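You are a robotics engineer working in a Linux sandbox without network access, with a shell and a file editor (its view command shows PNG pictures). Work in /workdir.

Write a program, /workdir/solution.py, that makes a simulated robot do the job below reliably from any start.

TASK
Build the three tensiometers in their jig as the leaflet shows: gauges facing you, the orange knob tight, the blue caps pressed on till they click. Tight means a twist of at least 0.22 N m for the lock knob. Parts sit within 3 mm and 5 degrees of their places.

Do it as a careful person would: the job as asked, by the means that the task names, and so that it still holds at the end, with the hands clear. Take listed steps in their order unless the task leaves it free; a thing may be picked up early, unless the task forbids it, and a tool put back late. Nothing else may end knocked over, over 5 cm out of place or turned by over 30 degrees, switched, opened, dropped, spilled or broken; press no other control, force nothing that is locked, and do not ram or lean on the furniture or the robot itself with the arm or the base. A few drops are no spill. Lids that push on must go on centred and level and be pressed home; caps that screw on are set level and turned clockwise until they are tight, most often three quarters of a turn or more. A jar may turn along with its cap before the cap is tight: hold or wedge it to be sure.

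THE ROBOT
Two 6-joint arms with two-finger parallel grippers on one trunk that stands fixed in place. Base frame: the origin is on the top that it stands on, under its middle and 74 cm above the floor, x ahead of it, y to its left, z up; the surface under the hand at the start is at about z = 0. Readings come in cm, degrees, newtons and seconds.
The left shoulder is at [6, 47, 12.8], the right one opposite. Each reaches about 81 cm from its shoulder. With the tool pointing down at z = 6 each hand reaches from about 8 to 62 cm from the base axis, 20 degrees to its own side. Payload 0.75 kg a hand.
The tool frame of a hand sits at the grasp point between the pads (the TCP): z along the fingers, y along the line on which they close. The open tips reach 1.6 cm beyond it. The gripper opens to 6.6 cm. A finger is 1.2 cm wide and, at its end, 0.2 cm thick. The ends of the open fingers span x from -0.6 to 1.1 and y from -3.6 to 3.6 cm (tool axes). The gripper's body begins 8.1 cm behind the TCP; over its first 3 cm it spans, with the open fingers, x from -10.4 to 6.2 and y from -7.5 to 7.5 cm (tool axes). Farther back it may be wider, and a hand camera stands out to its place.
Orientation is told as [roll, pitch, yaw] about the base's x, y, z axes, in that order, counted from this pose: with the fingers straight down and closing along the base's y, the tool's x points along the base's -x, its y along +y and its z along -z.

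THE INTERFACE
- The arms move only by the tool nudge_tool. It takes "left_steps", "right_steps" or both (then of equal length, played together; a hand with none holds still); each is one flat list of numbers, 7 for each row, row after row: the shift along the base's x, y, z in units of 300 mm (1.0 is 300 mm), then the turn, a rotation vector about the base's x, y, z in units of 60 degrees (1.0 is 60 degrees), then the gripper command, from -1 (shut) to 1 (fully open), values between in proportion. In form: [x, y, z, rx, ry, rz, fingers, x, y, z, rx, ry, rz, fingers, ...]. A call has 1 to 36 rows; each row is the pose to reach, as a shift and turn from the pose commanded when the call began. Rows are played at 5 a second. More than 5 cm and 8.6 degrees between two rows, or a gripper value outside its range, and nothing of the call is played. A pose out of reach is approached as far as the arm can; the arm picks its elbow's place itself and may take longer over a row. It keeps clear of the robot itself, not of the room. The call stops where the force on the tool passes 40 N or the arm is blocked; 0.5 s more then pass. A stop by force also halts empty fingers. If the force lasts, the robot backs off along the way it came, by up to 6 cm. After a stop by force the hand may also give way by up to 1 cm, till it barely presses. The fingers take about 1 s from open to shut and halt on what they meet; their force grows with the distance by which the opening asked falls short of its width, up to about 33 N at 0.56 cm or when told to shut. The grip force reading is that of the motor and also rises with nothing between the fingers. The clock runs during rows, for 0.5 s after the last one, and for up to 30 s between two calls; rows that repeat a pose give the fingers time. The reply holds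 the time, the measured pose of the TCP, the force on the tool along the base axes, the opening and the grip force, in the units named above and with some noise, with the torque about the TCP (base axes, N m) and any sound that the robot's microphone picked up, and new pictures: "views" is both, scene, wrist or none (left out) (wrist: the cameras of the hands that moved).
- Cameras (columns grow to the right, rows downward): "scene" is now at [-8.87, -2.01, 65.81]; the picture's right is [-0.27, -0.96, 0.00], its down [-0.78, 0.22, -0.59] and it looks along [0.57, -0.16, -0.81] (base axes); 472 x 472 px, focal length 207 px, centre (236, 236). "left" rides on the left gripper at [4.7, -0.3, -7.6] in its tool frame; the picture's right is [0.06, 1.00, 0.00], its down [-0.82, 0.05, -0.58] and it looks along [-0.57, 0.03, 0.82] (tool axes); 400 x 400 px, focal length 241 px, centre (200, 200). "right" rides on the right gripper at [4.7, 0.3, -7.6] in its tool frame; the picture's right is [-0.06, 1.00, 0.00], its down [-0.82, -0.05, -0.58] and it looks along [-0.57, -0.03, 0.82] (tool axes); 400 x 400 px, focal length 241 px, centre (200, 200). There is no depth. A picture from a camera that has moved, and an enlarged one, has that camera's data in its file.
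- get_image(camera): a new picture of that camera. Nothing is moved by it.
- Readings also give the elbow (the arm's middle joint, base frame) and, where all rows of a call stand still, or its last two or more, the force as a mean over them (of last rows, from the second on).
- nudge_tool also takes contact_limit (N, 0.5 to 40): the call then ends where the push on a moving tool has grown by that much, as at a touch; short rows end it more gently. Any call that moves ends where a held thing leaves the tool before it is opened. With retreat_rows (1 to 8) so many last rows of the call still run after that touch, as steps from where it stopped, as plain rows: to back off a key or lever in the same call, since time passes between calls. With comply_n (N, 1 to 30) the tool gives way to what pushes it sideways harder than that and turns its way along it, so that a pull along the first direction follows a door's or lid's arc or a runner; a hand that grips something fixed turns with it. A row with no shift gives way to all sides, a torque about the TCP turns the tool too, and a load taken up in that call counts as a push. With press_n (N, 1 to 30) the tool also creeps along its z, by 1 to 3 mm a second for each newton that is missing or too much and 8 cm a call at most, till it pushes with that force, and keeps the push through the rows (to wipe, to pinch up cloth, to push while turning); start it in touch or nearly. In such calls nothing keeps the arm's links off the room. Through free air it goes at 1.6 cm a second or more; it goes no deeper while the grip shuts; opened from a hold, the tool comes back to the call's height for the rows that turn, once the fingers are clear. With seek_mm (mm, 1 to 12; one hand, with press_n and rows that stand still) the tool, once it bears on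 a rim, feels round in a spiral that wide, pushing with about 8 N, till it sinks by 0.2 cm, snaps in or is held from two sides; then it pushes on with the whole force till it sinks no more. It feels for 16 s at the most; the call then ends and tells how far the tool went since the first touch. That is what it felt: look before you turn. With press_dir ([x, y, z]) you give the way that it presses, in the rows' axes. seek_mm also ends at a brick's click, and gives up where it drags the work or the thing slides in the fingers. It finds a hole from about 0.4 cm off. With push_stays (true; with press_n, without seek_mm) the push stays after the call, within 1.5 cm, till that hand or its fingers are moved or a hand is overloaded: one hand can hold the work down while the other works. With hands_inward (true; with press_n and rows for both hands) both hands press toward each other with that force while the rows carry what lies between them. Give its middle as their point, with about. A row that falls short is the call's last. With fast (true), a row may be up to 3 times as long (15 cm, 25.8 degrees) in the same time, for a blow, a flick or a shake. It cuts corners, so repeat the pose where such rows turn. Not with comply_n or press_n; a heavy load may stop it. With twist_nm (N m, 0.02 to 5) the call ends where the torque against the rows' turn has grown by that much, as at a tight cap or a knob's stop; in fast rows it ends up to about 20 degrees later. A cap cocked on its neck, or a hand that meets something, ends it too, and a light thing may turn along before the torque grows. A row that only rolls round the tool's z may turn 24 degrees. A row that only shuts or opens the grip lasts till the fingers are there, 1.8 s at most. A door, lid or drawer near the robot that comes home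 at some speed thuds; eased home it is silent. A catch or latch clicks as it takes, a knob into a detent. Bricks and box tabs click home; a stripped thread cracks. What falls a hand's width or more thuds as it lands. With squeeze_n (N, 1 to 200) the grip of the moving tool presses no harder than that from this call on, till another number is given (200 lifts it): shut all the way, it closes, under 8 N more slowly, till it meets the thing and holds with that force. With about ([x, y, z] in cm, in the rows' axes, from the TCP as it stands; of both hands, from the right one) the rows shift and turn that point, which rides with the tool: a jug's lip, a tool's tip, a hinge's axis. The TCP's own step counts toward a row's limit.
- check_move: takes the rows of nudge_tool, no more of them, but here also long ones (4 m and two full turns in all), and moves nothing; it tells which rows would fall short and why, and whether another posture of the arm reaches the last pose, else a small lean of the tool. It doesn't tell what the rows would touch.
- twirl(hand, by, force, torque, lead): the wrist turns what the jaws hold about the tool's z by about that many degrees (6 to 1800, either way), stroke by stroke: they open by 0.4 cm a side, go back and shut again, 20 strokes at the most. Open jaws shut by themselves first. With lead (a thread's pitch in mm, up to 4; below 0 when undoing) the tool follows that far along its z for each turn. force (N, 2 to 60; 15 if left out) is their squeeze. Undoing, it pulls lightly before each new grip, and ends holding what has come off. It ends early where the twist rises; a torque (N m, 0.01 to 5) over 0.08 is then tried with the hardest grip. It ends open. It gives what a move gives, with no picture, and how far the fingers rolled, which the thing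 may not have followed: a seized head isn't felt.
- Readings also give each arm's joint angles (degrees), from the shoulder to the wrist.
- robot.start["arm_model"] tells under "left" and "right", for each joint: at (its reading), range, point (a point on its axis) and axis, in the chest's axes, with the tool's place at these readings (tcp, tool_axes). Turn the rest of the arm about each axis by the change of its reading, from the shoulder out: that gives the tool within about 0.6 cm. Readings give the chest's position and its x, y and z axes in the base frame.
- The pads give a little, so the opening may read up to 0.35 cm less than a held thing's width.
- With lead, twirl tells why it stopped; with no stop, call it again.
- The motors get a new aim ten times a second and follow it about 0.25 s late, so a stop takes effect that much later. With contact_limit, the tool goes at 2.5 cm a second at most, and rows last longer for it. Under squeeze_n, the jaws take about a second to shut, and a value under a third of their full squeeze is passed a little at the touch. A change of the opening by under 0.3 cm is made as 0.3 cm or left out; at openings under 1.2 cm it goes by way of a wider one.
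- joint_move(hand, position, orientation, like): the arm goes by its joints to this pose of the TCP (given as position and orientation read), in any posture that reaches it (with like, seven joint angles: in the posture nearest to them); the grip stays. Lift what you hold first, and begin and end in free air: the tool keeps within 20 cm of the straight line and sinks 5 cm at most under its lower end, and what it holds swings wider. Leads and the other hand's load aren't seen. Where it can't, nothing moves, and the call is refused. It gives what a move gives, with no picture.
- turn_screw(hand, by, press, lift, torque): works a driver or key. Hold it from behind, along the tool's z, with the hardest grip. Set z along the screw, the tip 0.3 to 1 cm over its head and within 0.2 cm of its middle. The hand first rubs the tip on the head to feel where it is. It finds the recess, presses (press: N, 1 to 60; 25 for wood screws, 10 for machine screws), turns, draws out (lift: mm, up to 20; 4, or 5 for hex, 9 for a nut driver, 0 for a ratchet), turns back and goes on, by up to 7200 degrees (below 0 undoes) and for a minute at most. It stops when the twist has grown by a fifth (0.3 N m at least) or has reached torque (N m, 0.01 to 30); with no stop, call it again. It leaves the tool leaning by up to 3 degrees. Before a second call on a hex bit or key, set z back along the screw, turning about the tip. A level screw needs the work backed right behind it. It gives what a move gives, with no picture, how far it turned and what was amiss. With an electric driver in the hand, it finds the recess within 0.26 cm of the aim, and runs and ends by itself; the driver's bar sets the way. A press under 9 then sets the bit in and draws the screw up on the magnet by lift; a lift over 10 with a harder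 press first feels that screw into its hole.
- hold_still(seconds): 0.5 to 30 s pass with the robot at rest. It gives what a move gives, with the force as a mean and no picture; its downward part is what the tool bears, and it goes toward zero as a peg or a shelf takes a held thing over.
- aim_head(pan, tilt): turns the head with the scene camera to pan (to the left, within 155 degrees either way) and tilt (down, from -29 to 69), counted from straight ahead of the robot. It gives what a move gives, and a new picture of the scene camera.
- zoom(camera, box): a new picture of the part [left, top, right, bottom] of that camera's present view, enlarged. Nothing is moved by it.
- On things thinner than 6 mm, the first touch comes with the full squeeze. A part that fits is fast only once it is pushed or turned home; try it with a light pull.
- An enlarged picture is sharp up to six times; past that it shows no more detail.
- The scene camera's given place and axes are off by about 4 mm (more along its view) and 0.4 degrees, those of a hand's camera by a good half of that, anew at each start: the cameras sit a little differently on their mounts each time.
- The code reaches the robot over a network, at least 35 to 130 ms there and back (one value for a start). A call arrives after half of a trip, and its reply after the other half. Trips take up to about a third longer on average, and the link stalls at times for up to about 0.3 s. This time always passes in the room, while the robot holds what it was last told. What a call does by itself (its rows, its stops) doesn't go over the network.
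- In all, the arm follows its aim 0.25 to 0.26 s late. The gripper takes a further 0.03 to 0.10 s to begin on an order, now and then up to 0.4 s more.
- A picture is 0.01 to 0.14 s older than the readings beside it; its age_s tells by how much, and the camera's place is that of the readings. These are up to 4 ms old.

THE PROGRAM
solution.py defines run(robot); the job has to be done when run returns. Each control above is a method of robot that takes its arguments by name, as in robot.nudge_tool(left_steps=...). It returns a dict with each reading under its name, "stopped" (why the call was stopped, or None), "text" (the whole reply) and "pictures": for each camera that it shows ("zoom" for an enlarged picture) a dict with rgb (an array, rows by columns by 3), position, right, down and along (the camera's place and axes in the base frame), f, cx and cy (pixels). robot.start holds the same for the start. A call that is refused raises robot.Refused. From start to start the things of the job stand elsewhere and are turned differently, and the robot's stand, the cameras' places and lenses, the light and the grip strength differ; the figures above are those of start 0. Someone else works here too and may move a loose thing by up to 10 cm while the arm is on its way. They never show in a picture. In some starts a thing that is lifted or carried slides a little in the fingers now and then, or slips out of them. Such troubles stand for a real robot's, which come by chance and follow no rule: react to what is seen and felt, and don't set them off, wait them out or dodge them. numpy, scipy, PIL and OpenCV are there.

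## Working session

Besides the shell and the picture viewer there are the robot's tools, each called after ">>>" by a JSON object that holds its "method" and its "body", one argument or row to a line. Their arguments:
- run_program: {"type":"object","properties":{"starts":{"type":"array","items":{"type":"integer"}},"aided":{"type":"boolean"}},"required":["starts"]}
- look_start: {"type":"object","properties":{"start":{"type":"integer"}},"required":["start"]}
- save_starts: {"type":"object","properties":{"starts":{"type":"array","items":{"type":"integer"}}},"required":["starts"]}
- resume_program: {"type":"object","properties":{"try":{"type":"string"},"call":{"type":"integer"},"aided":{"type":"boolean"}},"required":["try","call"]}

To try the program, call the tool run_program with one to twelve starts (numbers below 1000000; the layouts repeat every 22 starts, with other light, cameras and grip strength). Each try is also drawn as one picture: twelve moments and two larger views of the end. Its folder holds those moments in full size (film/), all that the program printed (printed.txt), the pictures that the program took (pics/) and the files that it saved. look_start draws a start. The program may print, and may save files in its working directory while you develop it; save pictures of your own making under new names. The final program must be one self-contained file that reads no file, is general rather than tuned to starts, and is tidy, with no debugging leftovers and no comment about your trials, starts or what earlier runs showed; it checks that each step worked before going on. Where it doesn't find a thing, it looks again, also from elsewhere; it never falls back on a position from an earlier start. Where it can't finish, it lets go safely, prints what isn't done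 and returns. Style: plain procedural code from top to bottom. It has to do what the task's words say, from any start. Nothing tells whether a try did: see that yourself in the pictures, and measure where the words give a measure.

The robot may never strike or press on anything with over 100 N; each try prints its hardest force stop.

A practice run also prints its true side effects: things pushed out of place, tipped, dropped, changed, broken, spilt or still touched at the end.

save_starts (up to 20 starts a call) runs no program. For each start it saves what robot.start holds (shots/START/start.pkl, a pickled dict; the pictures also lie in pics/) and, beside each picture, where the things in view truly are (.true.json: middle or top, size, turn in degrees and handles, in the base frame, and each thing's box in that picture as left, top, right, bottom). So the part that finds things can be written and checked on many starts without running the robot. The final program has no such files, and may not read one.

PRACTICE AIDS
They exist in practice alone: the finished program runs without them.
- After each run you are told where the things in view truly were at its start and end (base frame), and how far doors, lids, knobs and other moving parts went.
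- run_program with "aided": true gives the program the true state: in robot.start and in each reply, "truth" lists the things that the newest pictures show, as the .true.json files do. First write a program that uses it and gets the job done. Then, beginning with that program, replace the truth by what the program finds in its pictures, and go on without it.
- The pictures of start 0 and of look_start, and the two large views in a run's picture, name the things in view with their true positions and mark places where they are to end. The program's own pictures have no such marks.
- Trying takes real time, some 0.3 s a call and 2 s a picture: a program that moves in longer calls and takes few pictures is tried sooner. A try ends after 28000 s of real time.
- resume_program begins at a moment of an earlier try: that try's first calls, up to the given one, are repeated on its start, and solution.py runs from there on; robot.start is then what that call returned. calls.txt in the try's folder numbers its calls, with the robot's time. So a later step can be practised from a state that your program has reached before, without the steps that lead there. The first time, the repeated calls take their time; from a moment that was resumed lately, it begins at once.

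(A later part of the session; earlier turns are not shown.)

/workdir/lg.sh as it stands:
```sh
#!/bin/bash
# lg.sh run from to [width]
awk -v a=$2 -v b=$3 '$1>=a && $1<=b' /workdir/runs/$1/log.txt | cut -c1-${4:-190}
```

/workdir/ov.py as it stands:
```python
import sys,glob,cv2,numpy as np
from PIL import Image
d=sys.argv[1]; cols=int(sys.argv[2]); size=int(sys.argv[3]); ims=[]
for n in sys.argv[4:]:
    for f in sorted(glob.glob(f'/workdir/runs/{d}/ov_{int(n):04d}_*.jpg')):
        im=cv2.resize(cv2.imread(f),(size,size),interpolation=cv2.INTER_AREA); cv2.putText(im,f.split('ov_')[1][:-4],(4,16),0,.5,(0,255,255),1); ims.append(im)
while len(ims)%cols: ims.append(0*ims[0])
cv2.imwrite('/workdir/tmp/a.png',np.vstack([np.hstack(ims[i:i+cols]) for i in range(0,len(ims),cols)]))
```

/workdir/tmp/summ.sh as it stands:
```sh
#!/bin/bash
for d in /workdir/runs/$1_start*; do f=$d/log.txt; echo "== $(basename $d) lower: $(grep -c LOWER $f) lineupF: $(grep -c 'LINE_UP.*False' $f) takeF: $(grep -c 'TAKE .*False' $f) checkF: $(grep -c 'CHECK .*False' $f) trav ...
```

>>> {"method": "run_program", "body": {
  "starts": [33,14,43,44,46,48,55,58,59,60,61,62]
}}

```text
start 33: the program ran to its end; ended at 1196 s after 665 calls; force stops 0; side effects: none; picture: runs/048_start33/film.png
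truly, at the start (base frame, cm): porous tip middle [25.4, 25.3, 4.9], turned -160.0 degrees; tensiometer shaft middle [35.4, 22.3, 5.4], turned -160.0 degrees; gauge head middle [35.8, -33.3, 4.4], turned -75.0 degrees; porous tip middle [27.5, 19.5, 4.9], turned -160.0 degrees; tensiometer shaft middle [37.6, 16.5, 6.4], turned -160.0 degrees; gauge head middle [35.9, -39.9, 4.4], turned -98.0 degrees; porous tip middle [29.7, 13.6, 4.9], turned -160.0 degrees; tensiometer shaft middle [33.3, 28.2, 7.4], turned -160.0 degrees; gauge head middle [36.0, -47.1, 4.4], turned -83.0 degrees; steady bar middle [17.6, -8.1, 0.6], turned -81.0 degrees; filler cap middle [15.7, -32.0, 0.9], turned 163.0 degrees; filler cap middle [28.2, -39.9, 0.9], turned -175.0 degrees; filler cap middle [23.3, -32.2, 0.9], turned 165.0 degrees; lock knob middle [22.2, -53.4, 1.1], turned -176.0 degrees; shaft board middle [31.5, 20.9, 1.8], turned -70.0 degrees; gauge board middle [35.7, -40.0, 1.5], turned -89.0 degrees
truly, at the end (base frame, cm): porous tip middle [30.5, -4.5, 4.9], turned 164.0 degrees; tensiometer shaft middle [30.5, -4.5, 10.4], turned 121.0 degrees; gauge head middle [29.3, -4.5, 15.2], turned -90.0 degrees; porous tip middle [30.5, -12.0, 4.9], turned 76.0 degrees; tensiometer shaft middle [30.5, -12.0, 11.4], turned 149.0 degrees; gauge head middle [29.3, -12.0, 17.2], turned -90.0 degrees; porous tip middle [30.5, -19.5, 4.9], turned 58.0 degrees; tensiometer shaft middle [30.5, -19.5, 12.4], turned -75.0 degrees; gauge head middle [29.3, -19.5, 19.2], turned -91.0 degrees; steady bar middle [30.6, -11.9, 11.1], turned -90.0 degrees; filler cap middle [30.2, -4.5, 17.9], turned 79.0 degrees; filler cap middle [30.1, -12.0, 19.9], turned -175.0 degrees; filler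 cap middle [30.2, -19.5, 21.9], turned 176.0 degrees; lock knob middle [30.5, -25.5, 12.7], turned -120.0 degrees; gauge board middle [35.5, -40.0, 1.5], turned -89.0 degrees; leaflet middle [56.4, -42.7, 13.3], turned -98.0 degrees
The three tensiometers are built.

start 14: the program ran to its end; ended at 1150 s after 636 calls; force stops 0; side effects: none; picture: runs/048_start14/film.png
truly, at the start (base frame, cm): porous tip middle [23.6, 23.1, 4.9], turned -143.0 degrees; tensiometer shaft middle [34.1, 23.2, 5.4], turned -143.0 degrees; gauge head middle [35.8, -35.8, 4.4], turned -81.0 degrees; porous tip middle [27.3, 18.1, 4.9], turned -143.0 degrees; tensiometer shaft middle [37.8, 18.2, 6.4], turned -143.0 degrees; gauge head middle [35.2, -42.3, 4.4], turned -104.0 degrees; porous tip middle [31.1, 13.1, 4.9], turned -143.0 degrees; tensiometer shaft middle [30.3, 28.1, 7.4], turned -143.0 degrees; gauge head middle [34.5, -49.6, 4.4], turned -89.0 degrees; steady bar middle [21.4, -10.3, 0.6], turned -90.0 degrees; filler cap middle [20.9, -30.8, 0.9], turned -166.0 degrees; filler cap middle [25.8, -36.2, 0.9], turned -167.0 degrees; filler cap middle [20.7, -39.0, 0.9], turned -176.0 degrees; lock knob middle [21.5, -48.6, 1.1], turned -142.0 degrees; shaft board middle [30.7, 20.6, 1.8], turned -53.0 degrees; gauge board middle [35.0, -42.5, 1.5], turned -95.0 degrees
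truly, at the end (base frame, cm): porous tip middle [30.5, -4.5, 4.9], turned -164.0 degrees; tensiometer shaft middle [30.5, -4.5, 10.4], turned 121.0 degrees; gauge head middle [29.3, -4.5, 15.2], turned -89.0 degrees; porous tip middle [30.5, -12.0, 4.9], turned 63.0 degrees; tensiometer shaft middle [30.5, -12.0, 11.4], turned 165.0 degrees; gauge head middle [29.3, -12.1, 17.2], turned -89.0 degrees; porous tip middle [30.5, -19.5, 4.9], turned 152.0 degrees; tensiometer shaft middle [30.5, -19.5, 12.4], turned 90.0 degrees; gauge head middle [29.3, -19.5, 19.2], turned -90.0 degrees; steady bar middle [30.6, -11.9, 11.1], turned -90.0 degrees; filler cap middle [30.2, -12.1, 19.9], turned -138.0 degrees; filler cap middle [30.1, -19.5, 22.0], turned -163.0 degrees; filler cap middle [30.2, -4.6, 17.9], turned 92.0 degrees; lock knob middle [30.5, -25.5, 12.7], turned -108.0 degrees; gauge board middle [34.8, -42.5, 1.5], turned -95.0 degrees; leaflet middle [59.6, -42.4, 13.3], turned -90.0 degrees
The three tensiometers are built.

start 43: the program ran to its end; ended at 1946 s after 1339 calls; force stops 2, the hardest at 41 N; side effects: none; picture: runs/048_start43/film.png
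truly, at the start (base frame, cm): porous tip middle [21.5, 35.4, 4.9], turned 165.0 degrees; tensiometer shaft middle [28.0, 27.2, 5.4], turned 165.0 degrees; gauge head middle [37.4, -27.8, 4.4], turned -83.0 degrees; porous tip middle [19.9, 29.4, 4.9], turned 165.0 degrees; tensiometer shaft middle [26.5, 21.2, 6.4], turned 165.0 degrees; gauge head middle [36.5, -34.4, 4.4], turned -106.0 degrees; porous tip middle [18.4, 23.4, 4.9], turned 165.0 degrees; tensiometer shaft middle [29.6, 33.2, 7.4], turned 165.0 degrees; gauge head middle [35.6, -41.6, 4.4], turned -91.0 degrees; steady bar middle [15.4, -4.1, 0.6], turned -93.0 degrees; filler cap middle [24.2, -22.0, 0.9], turned -165.0 degrees; filler cap middle [22.8, -16.6, 0.9], turned 179.0 degrees; filler cap middle [12.8, -31.2, 0.9], turned 154.0 degrees; lock knob middle [24.4, -38.0, 1.1], turned -160.0 degrees; shaft board middle [24.0, 28.3, 1.8], turned -105.0 degrees; gauge board middle [36.3, -34.5, 1.5], turned -97.0 degrees
truly, at the end (base frame, cm): porous tip middle [30.5, 5.5, 4.9], turned 117.0 degrees; tensiometer shaft middle [30.4, 5.5, 10.4], turned 113.0 degrees; gauge head middle [29.3, 5.5, 15.2], turned -90.0 degrees; porous tip middle [30.5, -2.0, 4.9], turned 135.0 degrees; tensiometer shaft middle [30.4, -2.0, 11.4], turned 169.0 degrees; gauge head middle [29.2, -2.0, 17.2], turned -90.0 degrees; porous tip middle [30.5, -9.5, 4.9], turned -150.0 degrees; tensiometer shaft middle [30.4, -9.5, 12.4], turned 124.0 degrees; gauge head middle [29.3, -9.5, 19.2], turned -90.0 degrees; steady bar middle [30.6, -2.1, 11.1], turned -90.0 degrees; filler cap middle [30.0, 5.5, 18.0], turned -111.0 degrees; filler cap middle [30.1, -9.5, 21.9], turned -169.0 degrees; filler cap middle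 [30.0, -2.0, 19.9], turned 50.0 degrees; lock knob middle [30.5, -15.5, 12.7], turned -157.0 degrees; gauge board middle [36.2, -34.5, 1.5], turned -97.0 degrees; leaflet middle [54.6, -40.0, 13.3], turned -88.0 degrees
The three tensiometers are built.

start 44: the program ran to its end; ended at 1342 s after 805 calls; force stops 0; side effects: none; picture: runs/048_start44/film.png
truly, at the start (base frame, cm): porous tip middle [26.5, 24.9, 4.9], turned 153.0 degrees; tensiometer shaft middle [31.2, 15.6, 5.4], turned 153.0 degrees; gauge head middle [40.6, -36.9, 4.4], turned -96.0 degrees; porous tip middle [23.7, 19.4, 4.9], turned 153.0 degrees; tensiometer shaft middle [28.4, 10.0, 6.4], turned 153.0 degrees; gauge head middle [38.3, -43.1, 4.4], turned -119.0 degrees; porous tip middle [20.9, 13.8, 4.9], turned 153.0 degrees; tensiometer shaft middle [34.0, 21.1, 7.4], turned 153.0 degrees; gauge head middle [35.9, -49.9, 4.4], turned -104.0 degrees; steady bar middle [15.5, -15.7, 0.6], turned -93.0 degrees; filler cap middle [20.2, -33.6, 0.9], turned -180.0 degrees; filler cap middle [24.8, -36.2, 0.9], turned -167.0 degrees; filler cap middle [24.2, -44.7, 0.9], turned -178.0 degrees; lock knob middle [22.4, -54.6, 1.1], turned 167.0 degrees; shaft board middle [27.4, 17.5, 1.8], turned -117.0 degrees; gauge board middle [38.1, -43.2, 1.5], turned -110.0 degrees
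truly, at the end (base frame, cm): porous tip middle [30.5, -4.5, 4.9], turned 119.0 degrees; tensiometer shaft middle [30.5, -4.5, 10.4], turned 122.0 degrees; gauge head middle [29.3, -4.5, 15.2], turned -89.0 degrees; porous tip middle [30.5, -12.0, 4.9], turned 164.0 degrees; tensiometer shaft middle [30.5, -12.0, 11.4], turned 148.0 degrees; gauge head middle [29.3, -12.0, 17.2], turned -91.0 degrees; porous tip middle [30.5, -19.5, 4.9], turned 60.0 degrees; tensiometer shaft middle [30.4, -19.5, 12.4], turned 13.0 degrees; gauge head middle [29.3, -19.5, 19.2], turned -91.0 degrees; steady bar middle [30.6, -12.1, 11.1], turned -90.0 degrees; filler cap middle [30.1, -4.5, 17.9], turned -151.0 degrees; filler cap middle [30.1, -12.0, 19.9], turned 173.0 degrees; filler cap middle [30.1, -19.6, 21.9], turned -157.0 degrees; lock knob middle [30.5, -25.5, 12.7], turned -123.0 degrees; gauge board middle [37.9, -43.2, 1.5], turned -109.0 degrees; leaflet middle [58.3, -48.1, 13.3], turned -92.0 degrees
The three tensiometers are built.

start 46: the program ran to its end; ended at 1254 s after 692 calls; force stops 0; side effects: none; picture: runs/048_start46/film.png
truly, at the start (base frame, cm): porous tip middle [20.3, 25.6, 4.9], turned -177.0 degrees; tensiometer shaft middle [29.0, 19.8, 5.4], turned -177.0 degrees; gauge head middle [40.5, -38.6, 4.4], turned -83.0 degrees; porous tip middle [20.6, 19.4, 4.9], turned -177.0 degrees; tensiometer shaft middle [29.3, 13.6, 6.4], turned -177.0 degrees; gauge head middle [39.6, -45.2, 4.4], turned -106.0 degrees; porous tip middle [20.9, 13.2, 4.9], turned -177.0 degrees; tensiometer shaft middle [28.7, 26.0, 7.4], turned -177.0 degrees; gauge head middle [38.7, -52.4, 4.4], turned -91.0 degrees; steady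 bar middle [21.0, -10.5, 0.6], turned -96.0 degrees; filler cap middle [22.4, -32.2, 0.9], turned 164.0 degrees; filler cap middle [31.1, -36.2, 0.9], turned 160.0 degrees; filler cap middle [19.8, -40.4, 0.9], turned 163.0 degrees; lock knob middle [24.0, -49.9, 1.1], turned 153.0 degrees; shaft board middle [24.8, 19.6, 1.8], turned -87.0 degrees; gauge board middle [39.4, -45.3, 1.5], turned -97.0 degrees
truly, at the end (base frame, cm): porous tip middle [30.5, -4.5, 4.9], turned 133.0 degrees; tensiometer shaft middle [30.5, -4.5, 10.4], turned 85.0 degrees; gauge head middle [29.3, -4.5, 15.2], turned -90.0 degrees; porous tip middle [30.5, -12.0, 4.9], turned -90.0 degrees; tensiometer shaft middle [30.5, -12.0, 11.4], turned 74.0 degrees; gauge head middle [29.3, -12.0, 17.2], turned -90.0 degrees; porous tip middle [30.5, -19.5, 4.9], turned 45.0 degrees; tensiometer shaft middle [30.5, -19.5, 12.4], turned 59.0 degrees; gauge head middle [29.3, -19.5, 19.2], turned -91.0 degrees; steady bar middle [30.6, -12.0, 11.1], turned -90.0 degrees; filler cap middle [30.1, -19.5, 21.9], turned 176.0 degrees; filler cap middle [30.1, -4.4, 17.9], turned 147.0 degrees; filler cap middle [30.1, -12.0, 19.9], turned 161.0 degrees; lock knob middle [30.5, -25.5, 12.7], turned -169.0 degrees; gauge board middle [39.1, -45.3, 1.5], turned -97.0 degrees; leaflet middle [57.1, -46.9, 13.3], turned -90.0 degrees
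The three tensiometers are built.

start 48: the program ran to its end; ended at 2060 s after 702 calls; force stops 0; side effects: none; picture: runs/048_start48/film.png
truly, at the start (base frame, cm): porous tip middle [28.1, 11.1, 4.9], turned 158.0 degrees; tensiometer shaft middle [33.6, 2.2, 5.4], turned 158.0 degrees; gauge head middle [37.5, -53.2, 4.4], turned -65.0 degrees; porous tip middle [25.8, 5.3, 4.9], turned 158.0 degrees; tensiometer shaft middle [31.3, -3.6, 6.4], turned 158.0 degrees; gauge head middle [38.7, -59.7, 4.4], turned -88.0 degrees; porous tip middle [23.5, -0.4, 4.9], turned 158.0 degrees; tensiometer shaft middle [35.9, 7.9, 7.4], turned 158.0 degrees; gauge head middle [40.1, -66.8, 4.4], turned -73.0 degrees; steady bar middle [24.9, -24.6, 0.6], turned -88.0 degrees; filler cap middle [27.5, -47.8, 0.9], turned 164.0 degrees; filler cap middle [21.7, -51.4, 0.9], turned 143.0 degrees; filler cap middle [26.8, -52.4, 0.9], turned -179.0 degrees; lock knob middle [18.9, -63.3, 1.1], turned -141.0 degrees; leaflet middle [56.6, -54.2, 13.3], turned -93.0 degrees; gauge board middle [38.5, -59.9, 1.5], turned -79.0 degrees
truly, at the end (base frame, cm): tensiometer shaft middle [35.5, -19.5, 10.4], turned 134.0 degrees; gauge head middle [34.3, -19.5, 15.2], turned -90.0 degrees; porous tip middle [35.5, -27.0, 4.9], turned 120.0 degrees; tensiometer shaft middle [35.5, -27.0, 11.4], turned 135.0 degrees; gauge head middle [10.7, -60.2, 1.7], turned -83.0 degrees; porous tip middle [35.5, -34.5, 4.9], turned 74.0 degrees; tensiometer shaft middle [35.6, -34.5, 12.4], turned 104.0 degrees; gauge head middle [34.3, -27.0, 17.2], turned -90.0 degrees; steady bar middle [35.6, -27.0, 11.1], turned -90.0 degrees; filler cap middle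 [27.5, -47.8, 0.9], turned 164.0 degrees; filler cap middle [21.7, -51.4, 0.9], turned 143.0 degrees; filler cap middle [26.8, -52.4, 0.9], turned -179.0 degrees; lock knob middle [35.5, -40.5, 12.7], turned -42.0 degrees; gauge board middle [38.4, -59.8, 1.5], turned -78.0 degrees; leaflet middle [56.6, -54.2, 13.3], turned -93.0 degrees
Not done: head 2, cap 0, cap 1, cap 2

start 55: the program ran to its end; ended at 1342 s after 755 calls; force stops 0; side effects: none; picture: runs/048_start55/film.png
truly, at the start (base frame, cm): porous tip middle [25.4, 25.3, 4.9], turned -160.0 degrees; tensiometer shaft middle [35.4, 22.3, 5.4], turned -160.0 degrees; gauge head middle [35.8, -33.3, 4.4], turned -75.0 degrees; porous tip middle [27.5, 19.5, 4.9], turned -160.0 degrees; tensiometer shaft middle [37.6, 16.5, 6.4], turned -160.0 degrees; gauge head middle [35.9, -39.9, 4.4], turned -98.0 degrees; porous tip middle [29.7, 13.6, 4.9], turned -160.0 degrees; tensiometer shaft middle [33.3, 28.2, 7.4], turned -160.0 degrees; gauge head middle [36.0, -47.1, 4.4], turned -83.0 degrees; steady bar middle [17.6, -8.1, 0.6], turned -81.0 degrees; filler cap middle [15.7, -32.0, 0.9], turned 163.0 degrees; filler cap middle [28.2, -39.9, 0.9], turned -175.0 degrees; filler cap middle [23.3, -32.2, 0.9], turned 165.0 degrees; lock knob middle [22.2, -53.4, 1.1], turned -176.0 degrees; shaft board middle [31.5, 20.9, 1.8], turned -70.0 degrees; gauge board middle [35.7, -40.0, 1.5], turned -89.0 degrees
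truly, at the end (base frame, cm): porous tip middle [30.5, -4.6, 4.9], turned 165.0 degrees; tensiometer shaft middle [30.5, -4.5, 10.4], turned 119.0 degrees; gauge head middle [29.3, -4.6, 15.2], turned -89.0 degrees; porous tip middle [30.5, -12.0, 4.9], turned 75.0 degrees; tensiometer shaft middle [30.5, -12.0, 11.4], turned 150.0 degrees; gauge head middle [29.3, -11.9, 17.2], turned -91.0 degrees; porous tip middle [30.5, -19.5, 4.9], turned 91.0 degrees; tensiometer shaft middle [30.4, -19.5, 12.4], turned -77.0 degrees; gauge head middle [29.3, -19.5, 19.2], turned -90.0 degrees; steady bar middle [30.6, -12.1, 11.1], turned -90.0 degrees; filler cap middle [30.1, -19.5, 21.9], turned 114.0 degrees; filler cap middle [30.1, -11.9, 19.9], turned -177.0 degrees; filler cap middle [30.1, -4.6, 17.9], turned -146.0 degrees; lock knob middle [30.5, -25.5, 12.7], turned -105.0 degrees; gauge board middle [35.5, -40.1, 1.5], turned -89.0 degrees; leaflet middle [56.4, -42.7, 13.3], turned -98.0 degrees
The three tensiometers are built.

start 58: the program ran to its end; ended at 1268 s after 698 calls; force stops 0; side effects: none; picture: runs/048_start58/film.png
truly, at the start (base frame, cm): porous tip middle [23.6, 23.1, 4.9], turned -143.0 degrees; tensiometer shaft middle [34.1, 23.2, 5.4], turned -143.0 degrees; gauge head middle [35.8, -35.8, 4.4], turned -81.0 degrees; porous tip middle [27.3, 18.1, 4.9], turned -143.0 degrees; tensiometer shaft middle [37.8, 18.2, 6.4], turned -143.0 degrees; gauge head middle [35.2, -42.3, 4.4], turned -104.0 degrees; porous tip middle [31.1, 13.1, 4.9], turned -143.0 degrees; tensiometer shaft middle [30.3, 28.1, 7.4], turned -143.0 degrees; gauge head middle [34.5, -49.6, 4.4], turned -89.0 degrees; steady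 bar middle [21.4, -10.3, 0.6], turned -90.0 degrees; filler cap middle [20.9, -30.8, 0.9], turned -166.0 degrees; filler cap middle [25.8, -36.2, 0.9], turned -167.0 degrees; filler cap middle [20.7, -39.0, 0.9], turned -176.0 degrees; lock knob middle [21.5, -48.6, 1.1], turned -142.0 degrees; shaft board middle [30.7, 20.6, 1.8], turned -53.0 degrees; gauge board middle [35.0, -42.5, 1.5], turned -95.0 degrees
truly, at the end (base frame, cm): porous tip middle [30.5, -4.5, 4.9], turned -165.0 degrees; tensiometer shaft middle [30.5, -4.5, 10.4], turned 121.0 degrees; gauge head middle [29.3, -4.5, 15.2], turned -89.0 degrees; porous tip middle [30.5, -12.0, 4.9], turned 59.0 degrees; tensiometer shaft middle [30.5, -12.0, 11.4], turned 170.0 degrees; gauge head middle [29.3, -12.0, 17.2], turned -90.0 degrees; porous tip middle [30.5, -19.5, 4.9], turned 156.0 degrees; tensiometer shaft middle [30.5, -19.5, 12.4], turned 88.0 degrees; gauge head middle [29.3, -19.5, 19.2], turned -91.0 degrees; steady bar middle [30.6, -11.9, 11.1], turned -90.0 degrees; filler cap middle [30.1, -12.0, 19.9], turned 175.0 degrees; filler cap middle [30.1, -19.5, 22.0], turned 166.0 degrees; filler cap middle [30.2, -4.5, 17.9], turned 95.0 degrees; lock knob middle [30.5, -25.5, 12.7], turned -97.0 degrees; gauge board middle [34.8, -42.5, 1.5], turned -95.0 degrees; leaflet middle [59.6, -42.4, 13.3], turned -90.0 degrees
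The three tensiometers are built.

start 59: the program ran to its end; ended at 1382 s after 715 calls; force stops 0; side effects: none; picture: runs/048_start59/film.png
truly, at the start (base frame, cm): porous tip middle [32.9, 28.4, 4.9], turned 153.0 degrees; tensiometer shaft middle [37.6, 19.0, 5.4], turned 153.0 degrees; gauge head middle [41.0, -29.6, 4.4], turned -80.0 degrees; porous tip middle [30.1, 22.9, 4.9], turned 153.0 degrees; tensiometer shaft middle [34.7, 13.5, 6.4], turned 153.0 degrees; gauge head middle [40.5, -36.2, 4.4], turned -103.0 degrees; porous tip middle [27.3, 17.4, 4.9], turned 153.0 degrees; tensiometer shaft middle [40.4, 24.6, 7.4], turned 153.0 degrees; gauge head middle [40.0, -43.4, 4.4], turned -88.0 degrees; steady bar middle [15.4, -14.0, 0.6], turned -111.0 degrees; filler cap middle [17.3, -33.4, 0.9], turned 160.0 degrees; filler cap middle [21.7, -38.4, 0.9], turned -180.0 degrees; filler cap middle [10.0, -33.5, 0.9], turned 148.0 degrees; lock knob middle [28.6, -41.6, 1.1], turned -166.0 degrees; shaft board middle [33.8, 21.0, 1.8], turned -117.0 degrees; gauge board middle [40.3, -36.3, 1.5], turned -94.0 degrees
truly, at the end (base frame, cm): porous tip middle [30.5, -4.5, 4.9], turned 104.0 degrees; tensiometer shaft middle [30.5, -4.5, 10.4], turned 121.0 degrees; gauge head middle [29.3, -4.5, 15.2], turned -90.0 degrees; porous tip middle [30.5, -12.0, 4.9], turned 165.0 degrees; tensiometer shaft middle [30.5, -12.0, 11.4], turned -180.0 degrees; gauge head middle [29.3, -12.0, 17.2], turned -90.0 degrees; porous tip middle [30.5, -19.5, 4.9], turned -105.0 degrees; tensiometer shaft middle [30.5, -19.5, 12.4], turned -1.0 degrees; gauge head middle [29.3, -19.5, 19.2], turned -91.0 degrees; steady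 bar middle [30.6, -12.0, 11.1], turned -90.0 degrees; filler cap middle [30.2, -4.5, 17.9], turned 77.0 degrees; filler cap middle [30.1, -12.0, 20.0], turned 163.0 degrees; filler cap middle [30.1, -19.6, 22.0], turned 94.0 degrees; lock knob middle [30.5, -25.5, 12.7], turned -171.0 degrees; gauge board middle [40.1, -36.3, 1.5], turned -94.0 degrees; leaflet middle [60.6, -43.4, 13.3], turned -95.0 degrees
The three tensiometers are built.

start 60: the program ran to its end; ended at 1430 s after 783 calls; force stops 0; side effects: none; picture: runs/048_start60/film.png
truly, at the start (base frame, cm): porous tip middle [28.6, 27.4, 4.9], turned 174.0 degrees; tensiometer shaft middle [36.3, 20.4, 5.4], turned 174.0 degrees; gauge head middle [39.6, -33.3, 4.4], turned -95.0 degrees; porous tip middle [27.9, 21.2, 4.9], turned 174.0 degrees; tensiometer shaft middle [35.7, 14.2, 6.4], turned 174.0 degrees; gauge head middle [37.4, -39.5, 4.4], turned -118.0 degrees; porous tip middle [27.3, 15.0, 4.9], turned 174.0 degrees; tensiometer shaft middle [36.9, 26.6, 7.4], turned 174.0 degrees; gauge head middle [34.9, -46.3, 4.4], turned -103.0 degrees; steady bar middle [20.5, -11.1, 0.6], turned -88.0 degrees; filler cap middle [11.0, -22.7, 0.9], turned -151.0 degrees; filler cap middle [11.0, -31.5, 0.9], turned -150.0 degrees; filler cap middle [23.7, -47.6, 0.9], turned 143.0 degrees; lock knob middle [25.3, -54.3, 1.1], turned 140.0 degrees; shaft board middle [32.1, 20.8, 1.8], turned -96.0 degrees; gauge board middle [37.1, -39.6, 1.5], turned -109.0 degrees
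truly, at the end (base frame, cm): porous tip middle [30.5, -4.5, 4.9], turned 135.0 degrees; tensiometer shaft middle [30.5, -4.5, 10.4], turned 120.0 degrees; gauge head middle [29.3, -4.5, 15.2], turned -89.0 degrees; porous tip middle [30.5, -12.0, 4.9], turned 90.0 degrees; tensiometer shaft middle [30.5, -12.0, 11.4], turned 121.0 degrees; gauge head middle [29.3, -12.0, 17.2], turned -90.0 degrees; porous tip middle [30.5, -19.5, 4.9], turned 100.0 degrees; tensiometer shaft middle [30.5, -19.5, 12.4], turned 30.0 degrees; gauge head middle [29.3, -19.5, 19.2], turned -90.0 degrees; steady bar middle [30.6, -12.0, 11.1], turned -90.0 degrees; filler cap middle [30.2, -12.0, 19.9], turned 118.0 degrees; filler cap middle [30.1, -19.5, 21.9], turned 161.0 degrees; filler cap middle [30.2, -4.5, 17.9], turned -56.0 degrees; lock knob middle [30.5, -25.5, 12.7], turned -164.0 degrees; gauge board middle [36.8, -39.6, 1.5], turned -109.0 degrees; leaflet middle [60.8, -38.8, 13.3], turned -92.0 degrees
The three tensiometers are built.

start 61: the program ran to its end; ended at 1373 s after 789 calls; force stops 0; side effects: none; picture: runs/048_start61/film.png
truly, at the start (base frame, cm): porous tip middle [21.4, 26.6, 4.9], turned 169.0 degrees; tensiometer shaft middle [28.4, 18.8, 5.4], turned 169.0 degrees; gauge head middle [37.6, -37.2, 4.4], turned -66.0 degrees; porous tip middle [20.2, 20.5, 4.9], turned 169.0 degrees; tensiometer shaft middle [27.2, 12.8, 6.4], turned 169.0 degrees; gauge head middle [38.7, -43.7, 4.4], turned -89.0 degrees; porous tip middle [19.0, 14.4, 4.9], turned 169.0 degrees; tensiometer shaft middle [29.7, 24.9, 7.4], turned 169.0 degrees; gauge head middle [39.9, -50.9, 4.4], turned -74.0 degrees; steady bar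 middle [19.4, -8.1, 0.6], turned -87.0 degrees; filler cap middle [15.8, -28.4, 0.9], turned 176.0 degrees; filler cap middle [9.4, -27.1, 0.9], turned 162.0 degrees; filler cap middle [21.3, -37.8, 0.9], turned -141.0 degrees; lock knob middle [19.0, -53.8, 1.1], turned -154.0 degrees; shaft board middle [24.3, 19.7, 1.8], turned -101.0 degrees; gauge board middle [38.5, -43.9, 1.5], turned -80.0 degrees
truly, at the end (base frame, cm): porous tip middle [30.5, -4.5, 4.9], turned 149.0 degrees; tensiometer shaft middle [30.5, -4.5, 10.4], turned 122.0 degrees; gauge head middle [29.3, -4.5, 15.2], turned -90.0 degrees; porous tip middle [30.5, -12.0, 4.9], turned 151.0 degrees; tensiometer shaft middle [30.5, -12.0, 11.4], turned 134.0 degrees; gauge head middle [29.3, -12.0, 17.2], turned -90.0 degrees; porous tip middle [30.5, -19.5, 4.9], turned 23.0 degrees; tensiometer shaft middle [30.5, -19.5, 12.4], turned -105.0 degrees; gauge head middle [29.3, -19.6, 19.2], turned -89.0 degrees; steady bar middle [30.6, -12.0, 11.1], turned -90.0 degrees; filler cap middle [30.1, -12.0, 20.0], turned 130.0 degrees; filler cap middle [30.2, -19.6, 21.9], turned 79.0 degrees; filler cap middle [30.2, -4.6, 17.9], turned 125.0 degrees; lock knob middle [30.5, -25.5, 12.7], turned 35.0 degrees; gauge board middle [38.4, -44.0, 1.5], turned -81.0 degrees; leaflet middle [58.6, -47.6, 13.3], turned -81.0 degrees
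The three tensiometers are built.

start 62: the program ran to its end; ended at 644 s after 273 calls; force stops 0; side effects: none; picture: runs/048_start62/film.png
truly, at the start (base frame, cm): porous tip middle [18.5, 30.1, 4.9], turned -165.0 degrees; tensiometer shaft middle [28.2, 26.4, 5.4], turned -165.0 degrees; gauge head middle [31.6, -31.4, 4.4], turned -59.0 degrees; porous tip middle [20.1, 24.1, 4.9], turned -165.0 degrees; tensiometer shaft middle [29.9, 20.4, 6.4], turned -165.0 degrees; gauge head middle [33.4, -37.7, 4.4], turned -82.0 degrees; porous tip middle [21.8, 18.1, 4.9], turned -165.0 degrees; tensiometer shaft middle [26.6, 32.3, 7.4], turned -165.0 degrees; gauge head middle [35.5, -44.7, 4.4], turned -67.0 degrees; steady bar middle [14.0, -5.6, 0.6], turned -83.0 degrees; filler cap middle [14.7, -27.5, 0.9], turned -164.0 degrees; filler cap middle [15.4, -32.6, 0.9], turned 174.0 degrees; filler cap middle [3.0, -30.9, 0.9], turned 162.0 degrees; lock knob middle [22.0, -32.8, 1.1], turned -152.0 degrees; shaft board middle [24.2, 25.2, 1.8], turned -75.0 degrees; gauge board middle [33.3, -37.9, 1.5], turned -73.0 degrees
truly, at the end (base frame, cm): tensiometer shaft middle [25.5, 0.4, 10.4], turned -180.0 degrees; gauge head middle [31.6, -31.4, 4.4], turned -59.0 degrees; porous tip middle [25.5, -7.0, 4.9], turned 180.0 degrees; tensiometer shaft middle [60.9, -12.1, 1.1], turned -42.0 degrees; gauge head middle [33.4, -37.7, 4.4], turned -82.0 degrees; porous tip middle [25.5, -14.6, 4.9], turned -163.0 degrees; tensiometer shaft middle [26.2, 32.5, 7.4], turned -165.0 degrees; gauge head middle [35.5, -44.7, 4.4], turned -67.0 degrees; steady bar middle [14.0, -5.6, 0.6], turned -83.0 degrees; filler cap middle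 [14.7, -27.5, 0.9], turned -164.0 degrees; filler cap middle [15.4, -32.6, 0.9], turned 174.0 degrees; filler cap middle [3.0, -30.9, 0.9], turned 162.0 degrees; lock knob middle [22.0, -32.8, 1.1], turned -152.0 degrees; gauge board middle [33.3, -37.9, 1.5], turned -73.0 degrees; leaflet middle [54.5, -42.7, 13.3], turned -90.0 degrees; shaft board middle [23.8, 25.5, 1.8], turned -75.0 degrees
Not done: yellow shaft, green shaft, bar, knob, head 0, head 1, head 2, cap 0, cap 1, cap 2
```

```bash
cd /workdir; tmp/summ.sh 048 | cut -c1-260; echo; grep -E "DROP|PLAN|ADOPT|SHOVE|TURNS_UP.*True|LAY_DOWN|TAKE .*False|FIT .*False" runs/048_start62/log.txt | awk '/DROP/{p=1} p' | cut -c1-150 | head -24
```

```text
== 048_start14 lower: 14 lineupF: 0 takeF: 0 checkF: 0 travelF: 0 lay: 0 locate: 0 none: 0 stops: 0 snaps: 3 bar: 0.03
== 048_start33 lower: 16 lineupF: 0 takeF: 0 checkF: 0 travelF: 0 lay: 0 locate: 0 none: 0 stops: 0 snaps: 3 bar: 0.1
   217  ['green shaft'] 1.67;   236  ['green shaft'] 1.65;
== 048_start43 lower: 37 lineupF: 35 takeF: 0 checkF: 0 travelF: 0 lay: 3 locate: 3 none: 0 stops: 0 snaps: 3 bar: 0.1
   146  ['red shaft'] 1.40;   159  ['red shaft'] 1.43;   279  ['bar'] 5.35;   300  ['bar'] 5.93;   339  ['bar'] 2.11;   354  ['bar'] 2.14;   368  ['bar'] 2.67;   389  ['bar'] 2.67;   406  ['bar'] 2.14;   422  ['bar'] 2.15;   436  ['bar'] 2.60;   457  ['bar'] 2
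== 048_start44 lower: 21 lineupF: 0 takeF: 0 checkF: 0 travelF: 0 lay: 0 locate: 0 none: 0 stops: 0 snaps: 3 bar: 0.07
   238  ['green shaft'] 1.54;   577  ['head 1'] 1.59;   594  ['head 1'] 1.59;   763  ['cap 2'] 0.96;   779  ['cap 2'] 0.96;
== 048_start46 lower: 14 lineupF: 0 takeF: 0 checkF: 0 travelF: 0 lay: 1 locate: 1 none: 0 stops: 0 snaps: 3 bar: 0.08
== 048_start48 lower: 11 lineupF: 0 takeF: 0 checkF: 0 travelF: 2 lay: 1 locate: 15 none: 16 stops: 0 snaps: 0 bar: 0.11
   275  ['bar'] 0.87;
== 048_start55 lower: 15 lineupF: 0 takeF: 0 checkF: 1 travelF: 0 lay: 2 locate: 3 none: 0 stops: 0 snaps: 3 bar: 0.06
== 048_start58 lower: 14 lineupF: 0 takeF: 0 checkF: 0 travelF: 0 lay: 1 locate: 4 none: 0 stops: 0 snaps: 3 bar: 0.05
== 048_start59 lower: 15 lineupF: 0 takeF: 0 checkF: 0 travelF: 0 lay: 1 locate: 4 none: 0 stops: 0 snaps: 3 bar: 0.09
== 048_start60 lower: 15 lineupF: 1 takeF: 0 checkF: 0 travelF: 0 lay: 5 locate: 7 none: 0 stops: 0 snaps: 3 bar: 0.07
   345  ['green shaft'] 1.53;
== 048_start61 lower: 21 lineupF: 0 takeF: 0 checkF: 0 travelF: 0 lay: 1 locate: 1 none: 0 stops: 0 snaps: 3 bar: 0.08
   662  ['head 2'] 1.31;
== 048_start62 lower: 4 lineupF: 0 takeF: 0 checkF: 0 travelF: 0 lay: 1 locate: 14 none: 12 stops: 0 snaps: 0 bar: 

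171 DROP yellow shaft 0.55 [29.94  6.06 18.24]
174 LAY_DOWN ['yellow shaft'] None
181 ADOPT yellow shaft True [ 55.08 -11.33   1.04] tilt 90 yaw 120 fit 0.91 col 1.00
181 PLAN withheld
185 PLAN withheld
191 ADOPT yellow shaft True [ 55.06 -11.31   1.03] tilt 90 yaw -60 fit 0.91 col 1.00
191 PLAN withheld
196 SHOVE ['yellow shaft'] None
203 ADOPT yellow shaft True [58.75 -9.52  1.09] tilt 90 yaw -70 fit 0.88 col 1.00
203 PLAN yellow shaft none
207 PLAN yellow shaft none
213 ADOPT yellow shaft True [ 50.34 -13.74   1.19] tilt 91 yaw -67 fit 0.84 col 1.00
213 PLAN yellow shaft none
218 SHOVE ['yellow shaft'] None
225 ADOPT yellow shaft True [ 52.34 -15.06   1.16] tilt 90 yaw -52 fit 0.85 col 1.00
225 PLAN yellow shaft none
225 FIT yellow shaft False [  27.09   -8.01   -5.44 -101.63   -0.86  -80.69] t 454.30
225 PLAN yellow shaft none
229 PLAN yellow shaft none
235 ADOPT yellow shaft True [59.76 -9.39  1.08] tilt 90 yaw -52 fit 0.87 col 1.00
235 PLAN yellow shaft none
240 SHOVE ['yellow shaft'] None
247 ADOPT yellow shaft True [ 55.17 -14.09   1.18] tilt 90 yaw 128 fit 0.84 col 1.00
247 PLAN yellow shaft none
```

```bash
cd /workdir && grep -E "DROP|PLAN|ADOPT|SHOVE|TURNS_UP.*True|LAY_DOWN|TAKE .*False|FIT .*False" runs/048_start48/log.txt | awk '/DROP/{p=1} p' | cut -c1-150 | head -24; echo ==43; grep -E "STOPPED|PLAN|LOWER|VANTAGE|LAY_DOWN|FIT |INSERT.*False" runs/048_start43/log.txt | grep -v "torque" | cut -c1-140 | sed -n 4,75p
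```

```text
508 DROP head 1 0.24 [ 38.46 -59.72  15.96]
511 LAY_DOWN ['head 1'] None
518 ADOPT head 1 True [ 12.88 -57.64   1.57] tilt 90 yaw -89 fit 0.79 col 1.00
518 PLAN head 1 right at [ 40.14 -66.74   1.58] tilt 0 (head 17 lean 15 z 5.9) (head -0 lean 15 z 18.9) spin 0 w 3.00
543 PLAN head 2 none
547 PLAN head 2 none
553 ADOPT head 2 True [ 12.89 -57.62   1.58] tilt 90 yaw -89 fit 0.80 col 1.00
553 PLAN head 2 none
559 SHOVE ['head 2'] None
587 ADOPT head 2 True [ 10.77 -60.64   1.53] tilt 90 yaw -65 fit 0.78 col 1.00
587 PLAN head 2 none
591 PLAN head 2 none
612 ADOPT head 2 True [ 10.85 -60.63   1.53] tilt 90 yaw -65 fit 0.79 col 1.00
612 PLAN head 2 none
618 SHOVE ['head 2'] None
645 ADOPT head 2 True [ 44.94 -71.25   2.22] tilt 80 yaw -76 fit 0.66 col 1.00
645 PLAN head 2 none
649 PLAN head 2 none
649 FIT head 2 False [ 10.11 -36.53 -14.37 -18.65  78.46 -27.67] t 1752.50
649 PLAN head 2 none
652 PLAN head 2 none
670 ADOPT head 2 True [ 47.93 -69.33   3.48] tilt 88 yaw -3 fit 0.58 col 0.92
670 PLAN head 2 none
670 SHOVE ['head 2'] None
==43
26 TAKE_VANTAGE ['left'] True
29 TAKE_VANTAGE ['left'] True
32 TAKE_VANTAGE ['left'] True
35 PLAN tip 0 left at [22.1  35.31  1.57] tilt 0 (head -30 lean 15 z 6.8) (head -75 lean 15 z 6.9) spin 0 w 2.20
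62 LOWER ['tip 0'] -0.07
66 FIT tip 0 True [ 0.06 -0.01 -0.02  0.15 -0.1  -0.32] t 116.80
67 PLAN tip 1 left at [20.36 29.33  1.57] tilt 0 (head -30 lean 30 z 6.8) (head -60 lean 30 z 6.9) spin 0 w 2.20
88 LOWER ['tip 1'] 0.04
92 FIT tip 1 True [-0.03 -0.05 -0.08  0.03 -0.06 -0.73] t 152.50
92 PLAN tip 2 left at [18.81 23.27  1.56] tilt 0 (head -134 lean 45 z 6.8) (head -90 lean 45 z 6.8) spin 0 w 2.20
114 LOWER ['tip 2'] 0.00
118 FIT tip 2 True [-0.04  0.01 -0.06  0.01 -0.07 -0.66] t 192.50
118 PLAN red shaft left at [28.44 27.07  1.59] tilt 0 (head -14 lean 30 z 8.7) (head -60 lean 30 z 13.7) spin 0 w 2.20
146 LOWER ['red shaft'] 1.40
159 LOWER ['red shaft'] 1.43
162 TAKE_VANTAGE ['right'] True
175 LOWER ['red shaft'] -0.03
180 FIT red shaft True [-0.03  0.02 -0.02 -0.1  -0.38  0.07] t 274.40
180 PLAN yellow shaft left at [26.86 21.22  1.58] tilt 0 (head -60 lean 15 z 6.9) (head -60 lean 15 z 11.9) spin 0 w 2.20
210 LOWER ['yellow shaft'] -0.04
214 FIT yellow shaft True [ 0.02 -0.01 -0.01 -0.02 -0.24 -0.65] t 320.00
214 PLAN green shaft left at [30.09 33.15  1.6 ] tilt 0 (head -15 lean 45 z 12.7) (head -60 lean 45 z 17.7) spin 0 w 2.20
236 LOWER ['green shaft'] -0.01
241 FIT green shaft True [ 0.09 -0.04 -0.03 -0.16 -0.42  0.15] t 359.90
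241 PLAN bar right at [15.92 -4.25 -0.01] tilt 0 (head -94 lean 18 z 2.0) (head -90 lean 18 z 12.4) spin 0 w 4.00
279 LOWER ['bar'] 5.35
300 LOWER ['bar'] 5.93
303 TAKE_VANTAGE ['left'] True
339 LOWER ['bar'] 2.11
354 LOWER ['bar'] 2.14
368 LOWER ['bar'] 2.67
389 LOWER ['bar'] 2.67
406 LOWER ['bar'] 2.14
422 LOWER ['bar'] 2.15
436 LOWER ['bar'] 2.60
457 LOWER ['bar'] 2.20
482 LOWER ['bar'] 2.25
497 LOWER ['bar'] 3.22
522 LOWER ['bar'] 2.19
557 LOWER ['bar'] 2.24
577 LOWER ['bar'] 2.24
599 LOWER ['bar'] 3.21
600 INSERT ['bar'] False
609 LAY_DOWN ['bar'] None
613 PLAN bar right at [ 17.97 -11.98   0.06] tilt 1 (head -90 lean 18 z 2.0) (head -90 lean 18 z 12.4) spin 0 w 4.00
643 LOWER ['bar'] 5.35
661 LOWER ['bar'] 5.28
664 TAKE_VANTAGE ['left'] True
707 STOPPED stopped in row 3 (right hand): the force on the tool passed its limit at 41 N (the readings are from after the stop); the comman
713 INSERT ['bar'] False
722 LAY_DOWN ['bar'] None
726 PLAN bar right at [ 18.04 -11.93   0.06] tilt 1 (head 89 lean 18 z 2.0) (head -90 lean 18 z 12.4) spin 0 w 4.00
762 LOWER ['bar'] 5.73
778 TAKE_VANTAGE ['left'] True
850 INSERT ['bar'] False
856 STOPPED stopped in row 4 (right hand): the force on the tool passed its limit at 40 N (the readings are from after the stop); the comman
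859 LAY_DOWN ['bar'] None
863 PLAN bar right at [ 17.58 -12.75   0.05] tilt 0 (head -90 lean 9 z 2.0) (head -90 lean 9 z 12.5) spin 0 w 4.00
892 LOWER ['bar'] 5.61
906 LOWER ['bar'] 5.57
909 TAKE_VANTAGE ['left'] True
944 LOWER ['bar'] 0.05
952 FIT bar True [ 0.1  -0.06  0.   -0.06 -0.11  0.02] t 1196.70
953 PLAN knob right at [ 25.03 -38.13  -0.  ] tilt 0 (head 15 lean -0 z 2.4) (head 60 lean -0 z 14.1) spin 0 w 2.90
979 LOWER ['knob'] 0.52
983 FIT knob True [-0.03 -0.06  0.62 -1.03 -1.54  0.29] t 1243.30
1132 PLAN head 0 right at [ 38.99 -27.71   1.58] tilt 0 (head 7 lean 30 z 5.9) (head 0 lean 30 z 16.9) spin 30 w 3.00
1158 LOWER ['head 0'] 0.04
1162 FIT head 0 True [ 0.01  0.03  0.02  0.71 -3.04 30.27] t 1683.00
1178 PLAN head 1 right at [ 38.04 -34.58   1.59] tilt 0 (head -1 lean 15 z 5.9) (head 15 lean 15 z 18.9) spin 0 w 3.00
1202 LOWER ['head 1'] -0.02
1206 FIT head 1 True [-0.14 -0.03  0.01 -0.73 -3.48 -0.  ] t 1750.70
```

```bash
cd /workdir && ./lg.sh 048_start43 280 356 185 | grep -v "^[0-9]* fingers" | awk '/move/{print $1,$5,$6,$7,$8,"F",$(NF-6),$(NF-5),$(NF-4),"h",$(NF-2); next}{print}' | cut -c1-185 | head -70; echo ...; ./lg.sh 048_start43 664 708 185 | awk '/move/{print $1,$5,$6,$7,$8,"F",$(NF-6),$(NF-5),$(NF-4),"h",$(NF-2); next}{print}' | head -30; python3 ov.py 048_start43 4 380 $(ls runs/048_start43 | grep -E "^ov_0(30[4-9]|31[0-9]|34[0-9])" | cut -c4-7 | head -8)
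```

```text
280 [ 0.07 -0.17 -0.15] F [0.3, 0.4, -4.5] h 6.81
280 LIFT ['bar'] True
281 look right bar + 0.88,0.75 d0.20 
282 look scene jig + 0.83,0.95 d0.01 | green shaft + 0.94,1.00 d0.09 | red shaft + 0.97,1.00 d0.02 | yellow shaft + 1.00,1.00 d0.02 | bar + 0.90,0.87 d0.07 
283 [0.01 0.12 0.53] 0.8deg F [3.9, 6.3, 2.1] h 7.18
284 [0.05 0.08 0.24] 0.7deg F [0.7, 0.6, 2.5] h 6.89
285 [-0.16 -0.04 0. ] F [-3.8, -5.5, -0.1] h 6.65
286 look right bar + 0.51,0.96 d0.13 
287 [-0.02 0.04 0.21] 0.3deg F [4.1, 6.3, 3.0] h 6.26
288 [-0.05 0.09 0.12] 0.5deg F [-0.6, -1.7, 5.4] h 6.17
289 [-0.15 -0.07 0.08] 0.2deg F [-5.2, -4.8, 1.3] h 6.13
290 [0.15 0.08 0.13] 0.3deg F [-1.2, -0.6, 2.2] h 6.18
291 [ 0.03 -0.07 0.08] F [3.9, 5.8, 2.6] h 6.13
292 [-0. -0.04 0.1 ] F [-1.1, -1.8, 2.7] h 6.15
292 LINE_UP ['bar'] True
293 [-0.06 0.11 0.36] 0.4deg F [0.0, 0.0, 8.8] h 6.16
294 [-0.13 0.07 0.09] 0.2deg F [1.4, 0.8, 10.7] h 5.90
295 [ 0.09 -0.04 0.34] F [0.4, -0.5, 9.4] h 5.89
296 [0.22 0.13 0.42] 0.8deg F [2.4, 2.8, 13.1] h 5.96
297 [ 0.25 -0.14 0.22] F [0.1, -1.4, 13.4] h 5.83
298 [ 0.21 -0.06 0.39] F [-1.0, -2.6, 12.0] h 5.87
299 [0.25 0.1 0.41] 0.8deg F [0.7, 0.4, 15.5] h 5.93
300 LOWER ['bar'] 5.93
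301 [-0.15 -0.12 -0.89] 1.2deg F [0.5, 0.2, -5.9] h 6.68
301 LIFT ['bar'] True
303 travel left True t 449.60 q [-63.  14.  72.   1.  66.   2.] miss [ 0.15  0.07 -0.12]
303 TAKE_VANTAGE ['left'] True
304 look left jig + 0.68,0.88 d0.06 | green shaft + 0.91,1.00 d0.12 | yellow shaft + 0.90,0.86 d0.09 
305 look right bar + 0.93,0.96 d0.22 
306 look scene jig + 0.80,0.95 d0.02 | green shaft + 0.94,1.00 d0.07 | red shaft + 0.92,1.00 d0.02 | yellow shaft + 0.99,1.00 d0.01 | bar + 0.91,1.00 d0.07 
307 [-0.08 -0.11 -0.68] 1.2deg F [4.3, 6.5, -0.9] h 6.55
308 [-0.01 -0.07 -0.48] 0.7deg F [2.8, 3.0, -1.6] h 6.74
309 [-0.04 0.02 -0.24] 0.4deg F [-0.7, 2.1, -4.3] h 6.98
310 [-0.02 0.02 -0.07] 0.3deg F [2.3, 1.9, -4.3] h 7.16
311 look right bar + 0.93,0.96 d0.01 
312 look left jig + 0.69,0.98 d0.03 | green shaft + 0.87,1.00 d0.01 | yellow shaft + 0.98,0.92 d0.00 | bar + 0.95,0.74 d0.08 
313 [ 0.1 -0.06 0.13] F [-1.1, 0.9, 1.3] h 6.75
314 [ 0. -0.16 -0.1 F [-4.2, -5.7, -3.2] h 6.53
315 [0.01 0.06 0.04] 0.3deg F [-2.0, -5.0, -1.9] h 6.66
315 LINE_UP ['bar'] True
316 [-0.02 0.1 0.07] 0.3deg F [0.4, 1.3, 1.5] h 6.38
317 [-0.03 0.04 0.11] 0.2deg F [-0.5, 0.9, 1.1] h 6.14
318 [0.03 0.05 0.09] 0.1deg F [0.7, 0.4, 1.3] h 5.87
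319 [-0.01 0. 0.09] 0.1deg F [0.6, 1.1, 1.7] h 5.62
320 [0.04 0.02 0.04] 0.1deg F [-0.4, -0.3, 0.8] h 5.31
321 [0.08 0.06 0.15] 0.2deg F [-0.3, 1.1, 0.9] h 5.10
322 [-0.03 0.1 -0.1 ] F [5.1, 4.5, -2.6] h 4.66
323 [-0.09 0.09 0.12] 0.2deg F [0.8, 0.6, -0.4] h 4.43
324 [0.01 0.12 0.22] 0.1deg F [0.2, 0.8, 1.0] h 4.29
325 [0.05 0.09 0.2 ] F [-0.3, 0.8, 1.6] h 4.14
326 [0.03 0.06 0.07] 0.2deg F [0.7, 0.7, 1.7] h 3.86
327 [-0.01 0.05 0.03] 0.1deg F [0.5, 1.3, 0.7] h 3.54
328 [0.03 0.08 0.16] 0.2deg F [0.4, 0.9, 1.5] h 3.35
329 [0.07 0.03 0.2 ] F [0.3, 0.1, 0.7] h 3.20
330 [0.03 0.02 0.17] 0.2deg F [0.4, 1.2, 0.7] h 3.02
331 [0.03 0.01 0.11] 0.2deg F [0.0, 0.1, 1.1] h 2.77
332 [0.03 0.01 0.14] 0.4deg F [0.3, 0.2, 1.1] h 2.56
333 [ 0.09 -0. 0.13] F [0.2, 0.9, 1.2] h 2.34
334 [0.07 0.04 0.13] 0.4deg F [-0.5, 1.5, 1.7] h 2.12
335 [0.09 0.11 0.37] 0.5deg F [-0.2, 1.1, 4.5] h 2.14
336 [0.08 0.08 0.33] 0.5deg F [-0.4, 0.0, 6.6] h 2.12
337 [0.16 0.03 0.33] 0.6deg F [2.3, 1.5, 9.7] h 2.10
338 [ 0.07 -0.01 0.36] F [-1.2, -1.8, 10.0] h 2.11
339 LOWER ['bar'] 2.11
340 [-0.12 -0.06 -0.23] 0.2deg F [0.4, -0.1, -5.7] h 3.49
340 LIFT ['bar'] True
341 look right green shaft + 0.88,1.00 d0.04 | yellow shaft + 0.97,1.00 d0.12 | bar + 0.95,0.96 d0.01 
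342 look scene jig + 0.79,0.95 d0.03 | green shaft + 0.89,1.00 d0.04 | red shaft + 0.97,1.00 d0.01 | yellow shaft + 0.98,0.98 d0.09 | bar + 0.98,0.96 d0.14 
343 [-0.06 0.06 0.01] 0.2deg F [-2.2, -4.1, -1.5] h 3.42
344 look right green shaft + 0.83,1.00 d0.03 | yellow shaft + 0.99,0.93 d0.02 | bar + 0.93,0.96 d0.01 
...
664 travel left True t 861.00 q [-64.  14.  73.   1.  65.   2.] miss [-0.15 -0.11  0.11]
664 TAKE_VANTAGE ['left'] True
665 look left jig + 0.70,0.94 d0.04 | green shaft + 0.93,1.00 d0.02 | yellow shaft + 0.86,0.88 d0.13 
666 look right bar + 0.95,0.91 d0.22 
667 look scene jig + 0.79,0.95 d0.00 | green shaft + 0.94,1.00 d0.07 | red shaft + 0.98,1.00 d0.10 | yellow shaft + 0.99,1.00 d0.02 | bar + 0.94,1.00 d0.06 
668 [0.09 0.14 1.13] 1.3deg F [3.0, 4.5, 7.1] h 7.71
668 LINE_UP ['bar'] False
669 look right bar + 0.97,1.00 d0.01 
670 look scene jig + 0.78,0.95 d0.02 | green shaft + 0.95,1.00 d0.03 | red shaft + 0.88,1.00 d0.01 | yellow shaft + 0.93,1.00 d0.01 | bar + 0.99,1.00 d0.02 
671 [0.17 0.22 1.24] 1.9deg F [2.5, 1.7, 15.8] h 7.82
671 LINE_UP ['bar'] False
672 look right bar + 0.97,1.00 d0.01 
673 look scene jig + 0.77,0.95 d0.02 | green shaft + 0.92,1.00 d0.04 | red shaft + 0.92,1.00 d0.02 | yellow shaft + 0.95,1.00 d0.02 | bar + 1.00,1.00 d0.01 
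674 [-0.14 0.28 1.17] 1.5deg F [-3.1, -2.6, 12.3] h 7.75
674 LINE_UP ['bar'] False
675 look right bar + 0.96,1.00 d0.01 
676 look scene jig + 0.79,0.95 d0.01 | green shaft + 0.93,1.00 d0.03 | red shaft + 0.88,1.00 d0.03 | yellow shaft + 0.97,1.00 d0.01 | bar + 0.99,1.00 d0.01 
677 [0.01 0.1 1.15] 1.4deg F [-1.3, -3.3, 18.0] h 7.73
677 LINE_UP ['bar'] False
678 look right bar + 0.97,1.00 d0.00 
679 look scene jig + 0.78,0.95 d0.01 | green shaft + 0.92,1.00 d0.04 | red shaft + 0.92,1.00 d0.02 | yellow shaft + 0.95,1.00 d0.01 | bar + 0.99,1.00 d0.02 
680 [0.18 0.17 1.15] 1.6deg F [0.2, 0.6, 23.5] h 7.73
680 LINE_UP ['bar'] False
681 look right bar + 0.96,1.00 d0.01 
682 look scene jig + 0.79,0.95 d0.01 | green shaft + 0.87,1.00 d0.03 | red shaft + 0.87,1.00 d0.04 | yellow shaft + 0.98,1.00 d0.01 | bar + 0.99,1.00 d0.03 
683 [0.12 0.31 1.11] 1.5deg F [1.9, 1.3, 24.6] h 7.69
683 LINE_UP ['bar'] False
684 look right bar + 0.97,1.00 d0.02 
685 look scene jig + 0.79,0.95 d0.01 | green shaft + 0.92,1.00 d0.02 | red shaft + 0.90,1.00 d0.02 | yellow shaft + 0.97,1.00 d0.02 | bar + 0.99,1.00 d0.01 
686 [-0.19 0.28 1.04] 1.1deg F [-2.3, 0.2, 26.1] h 7.62
```

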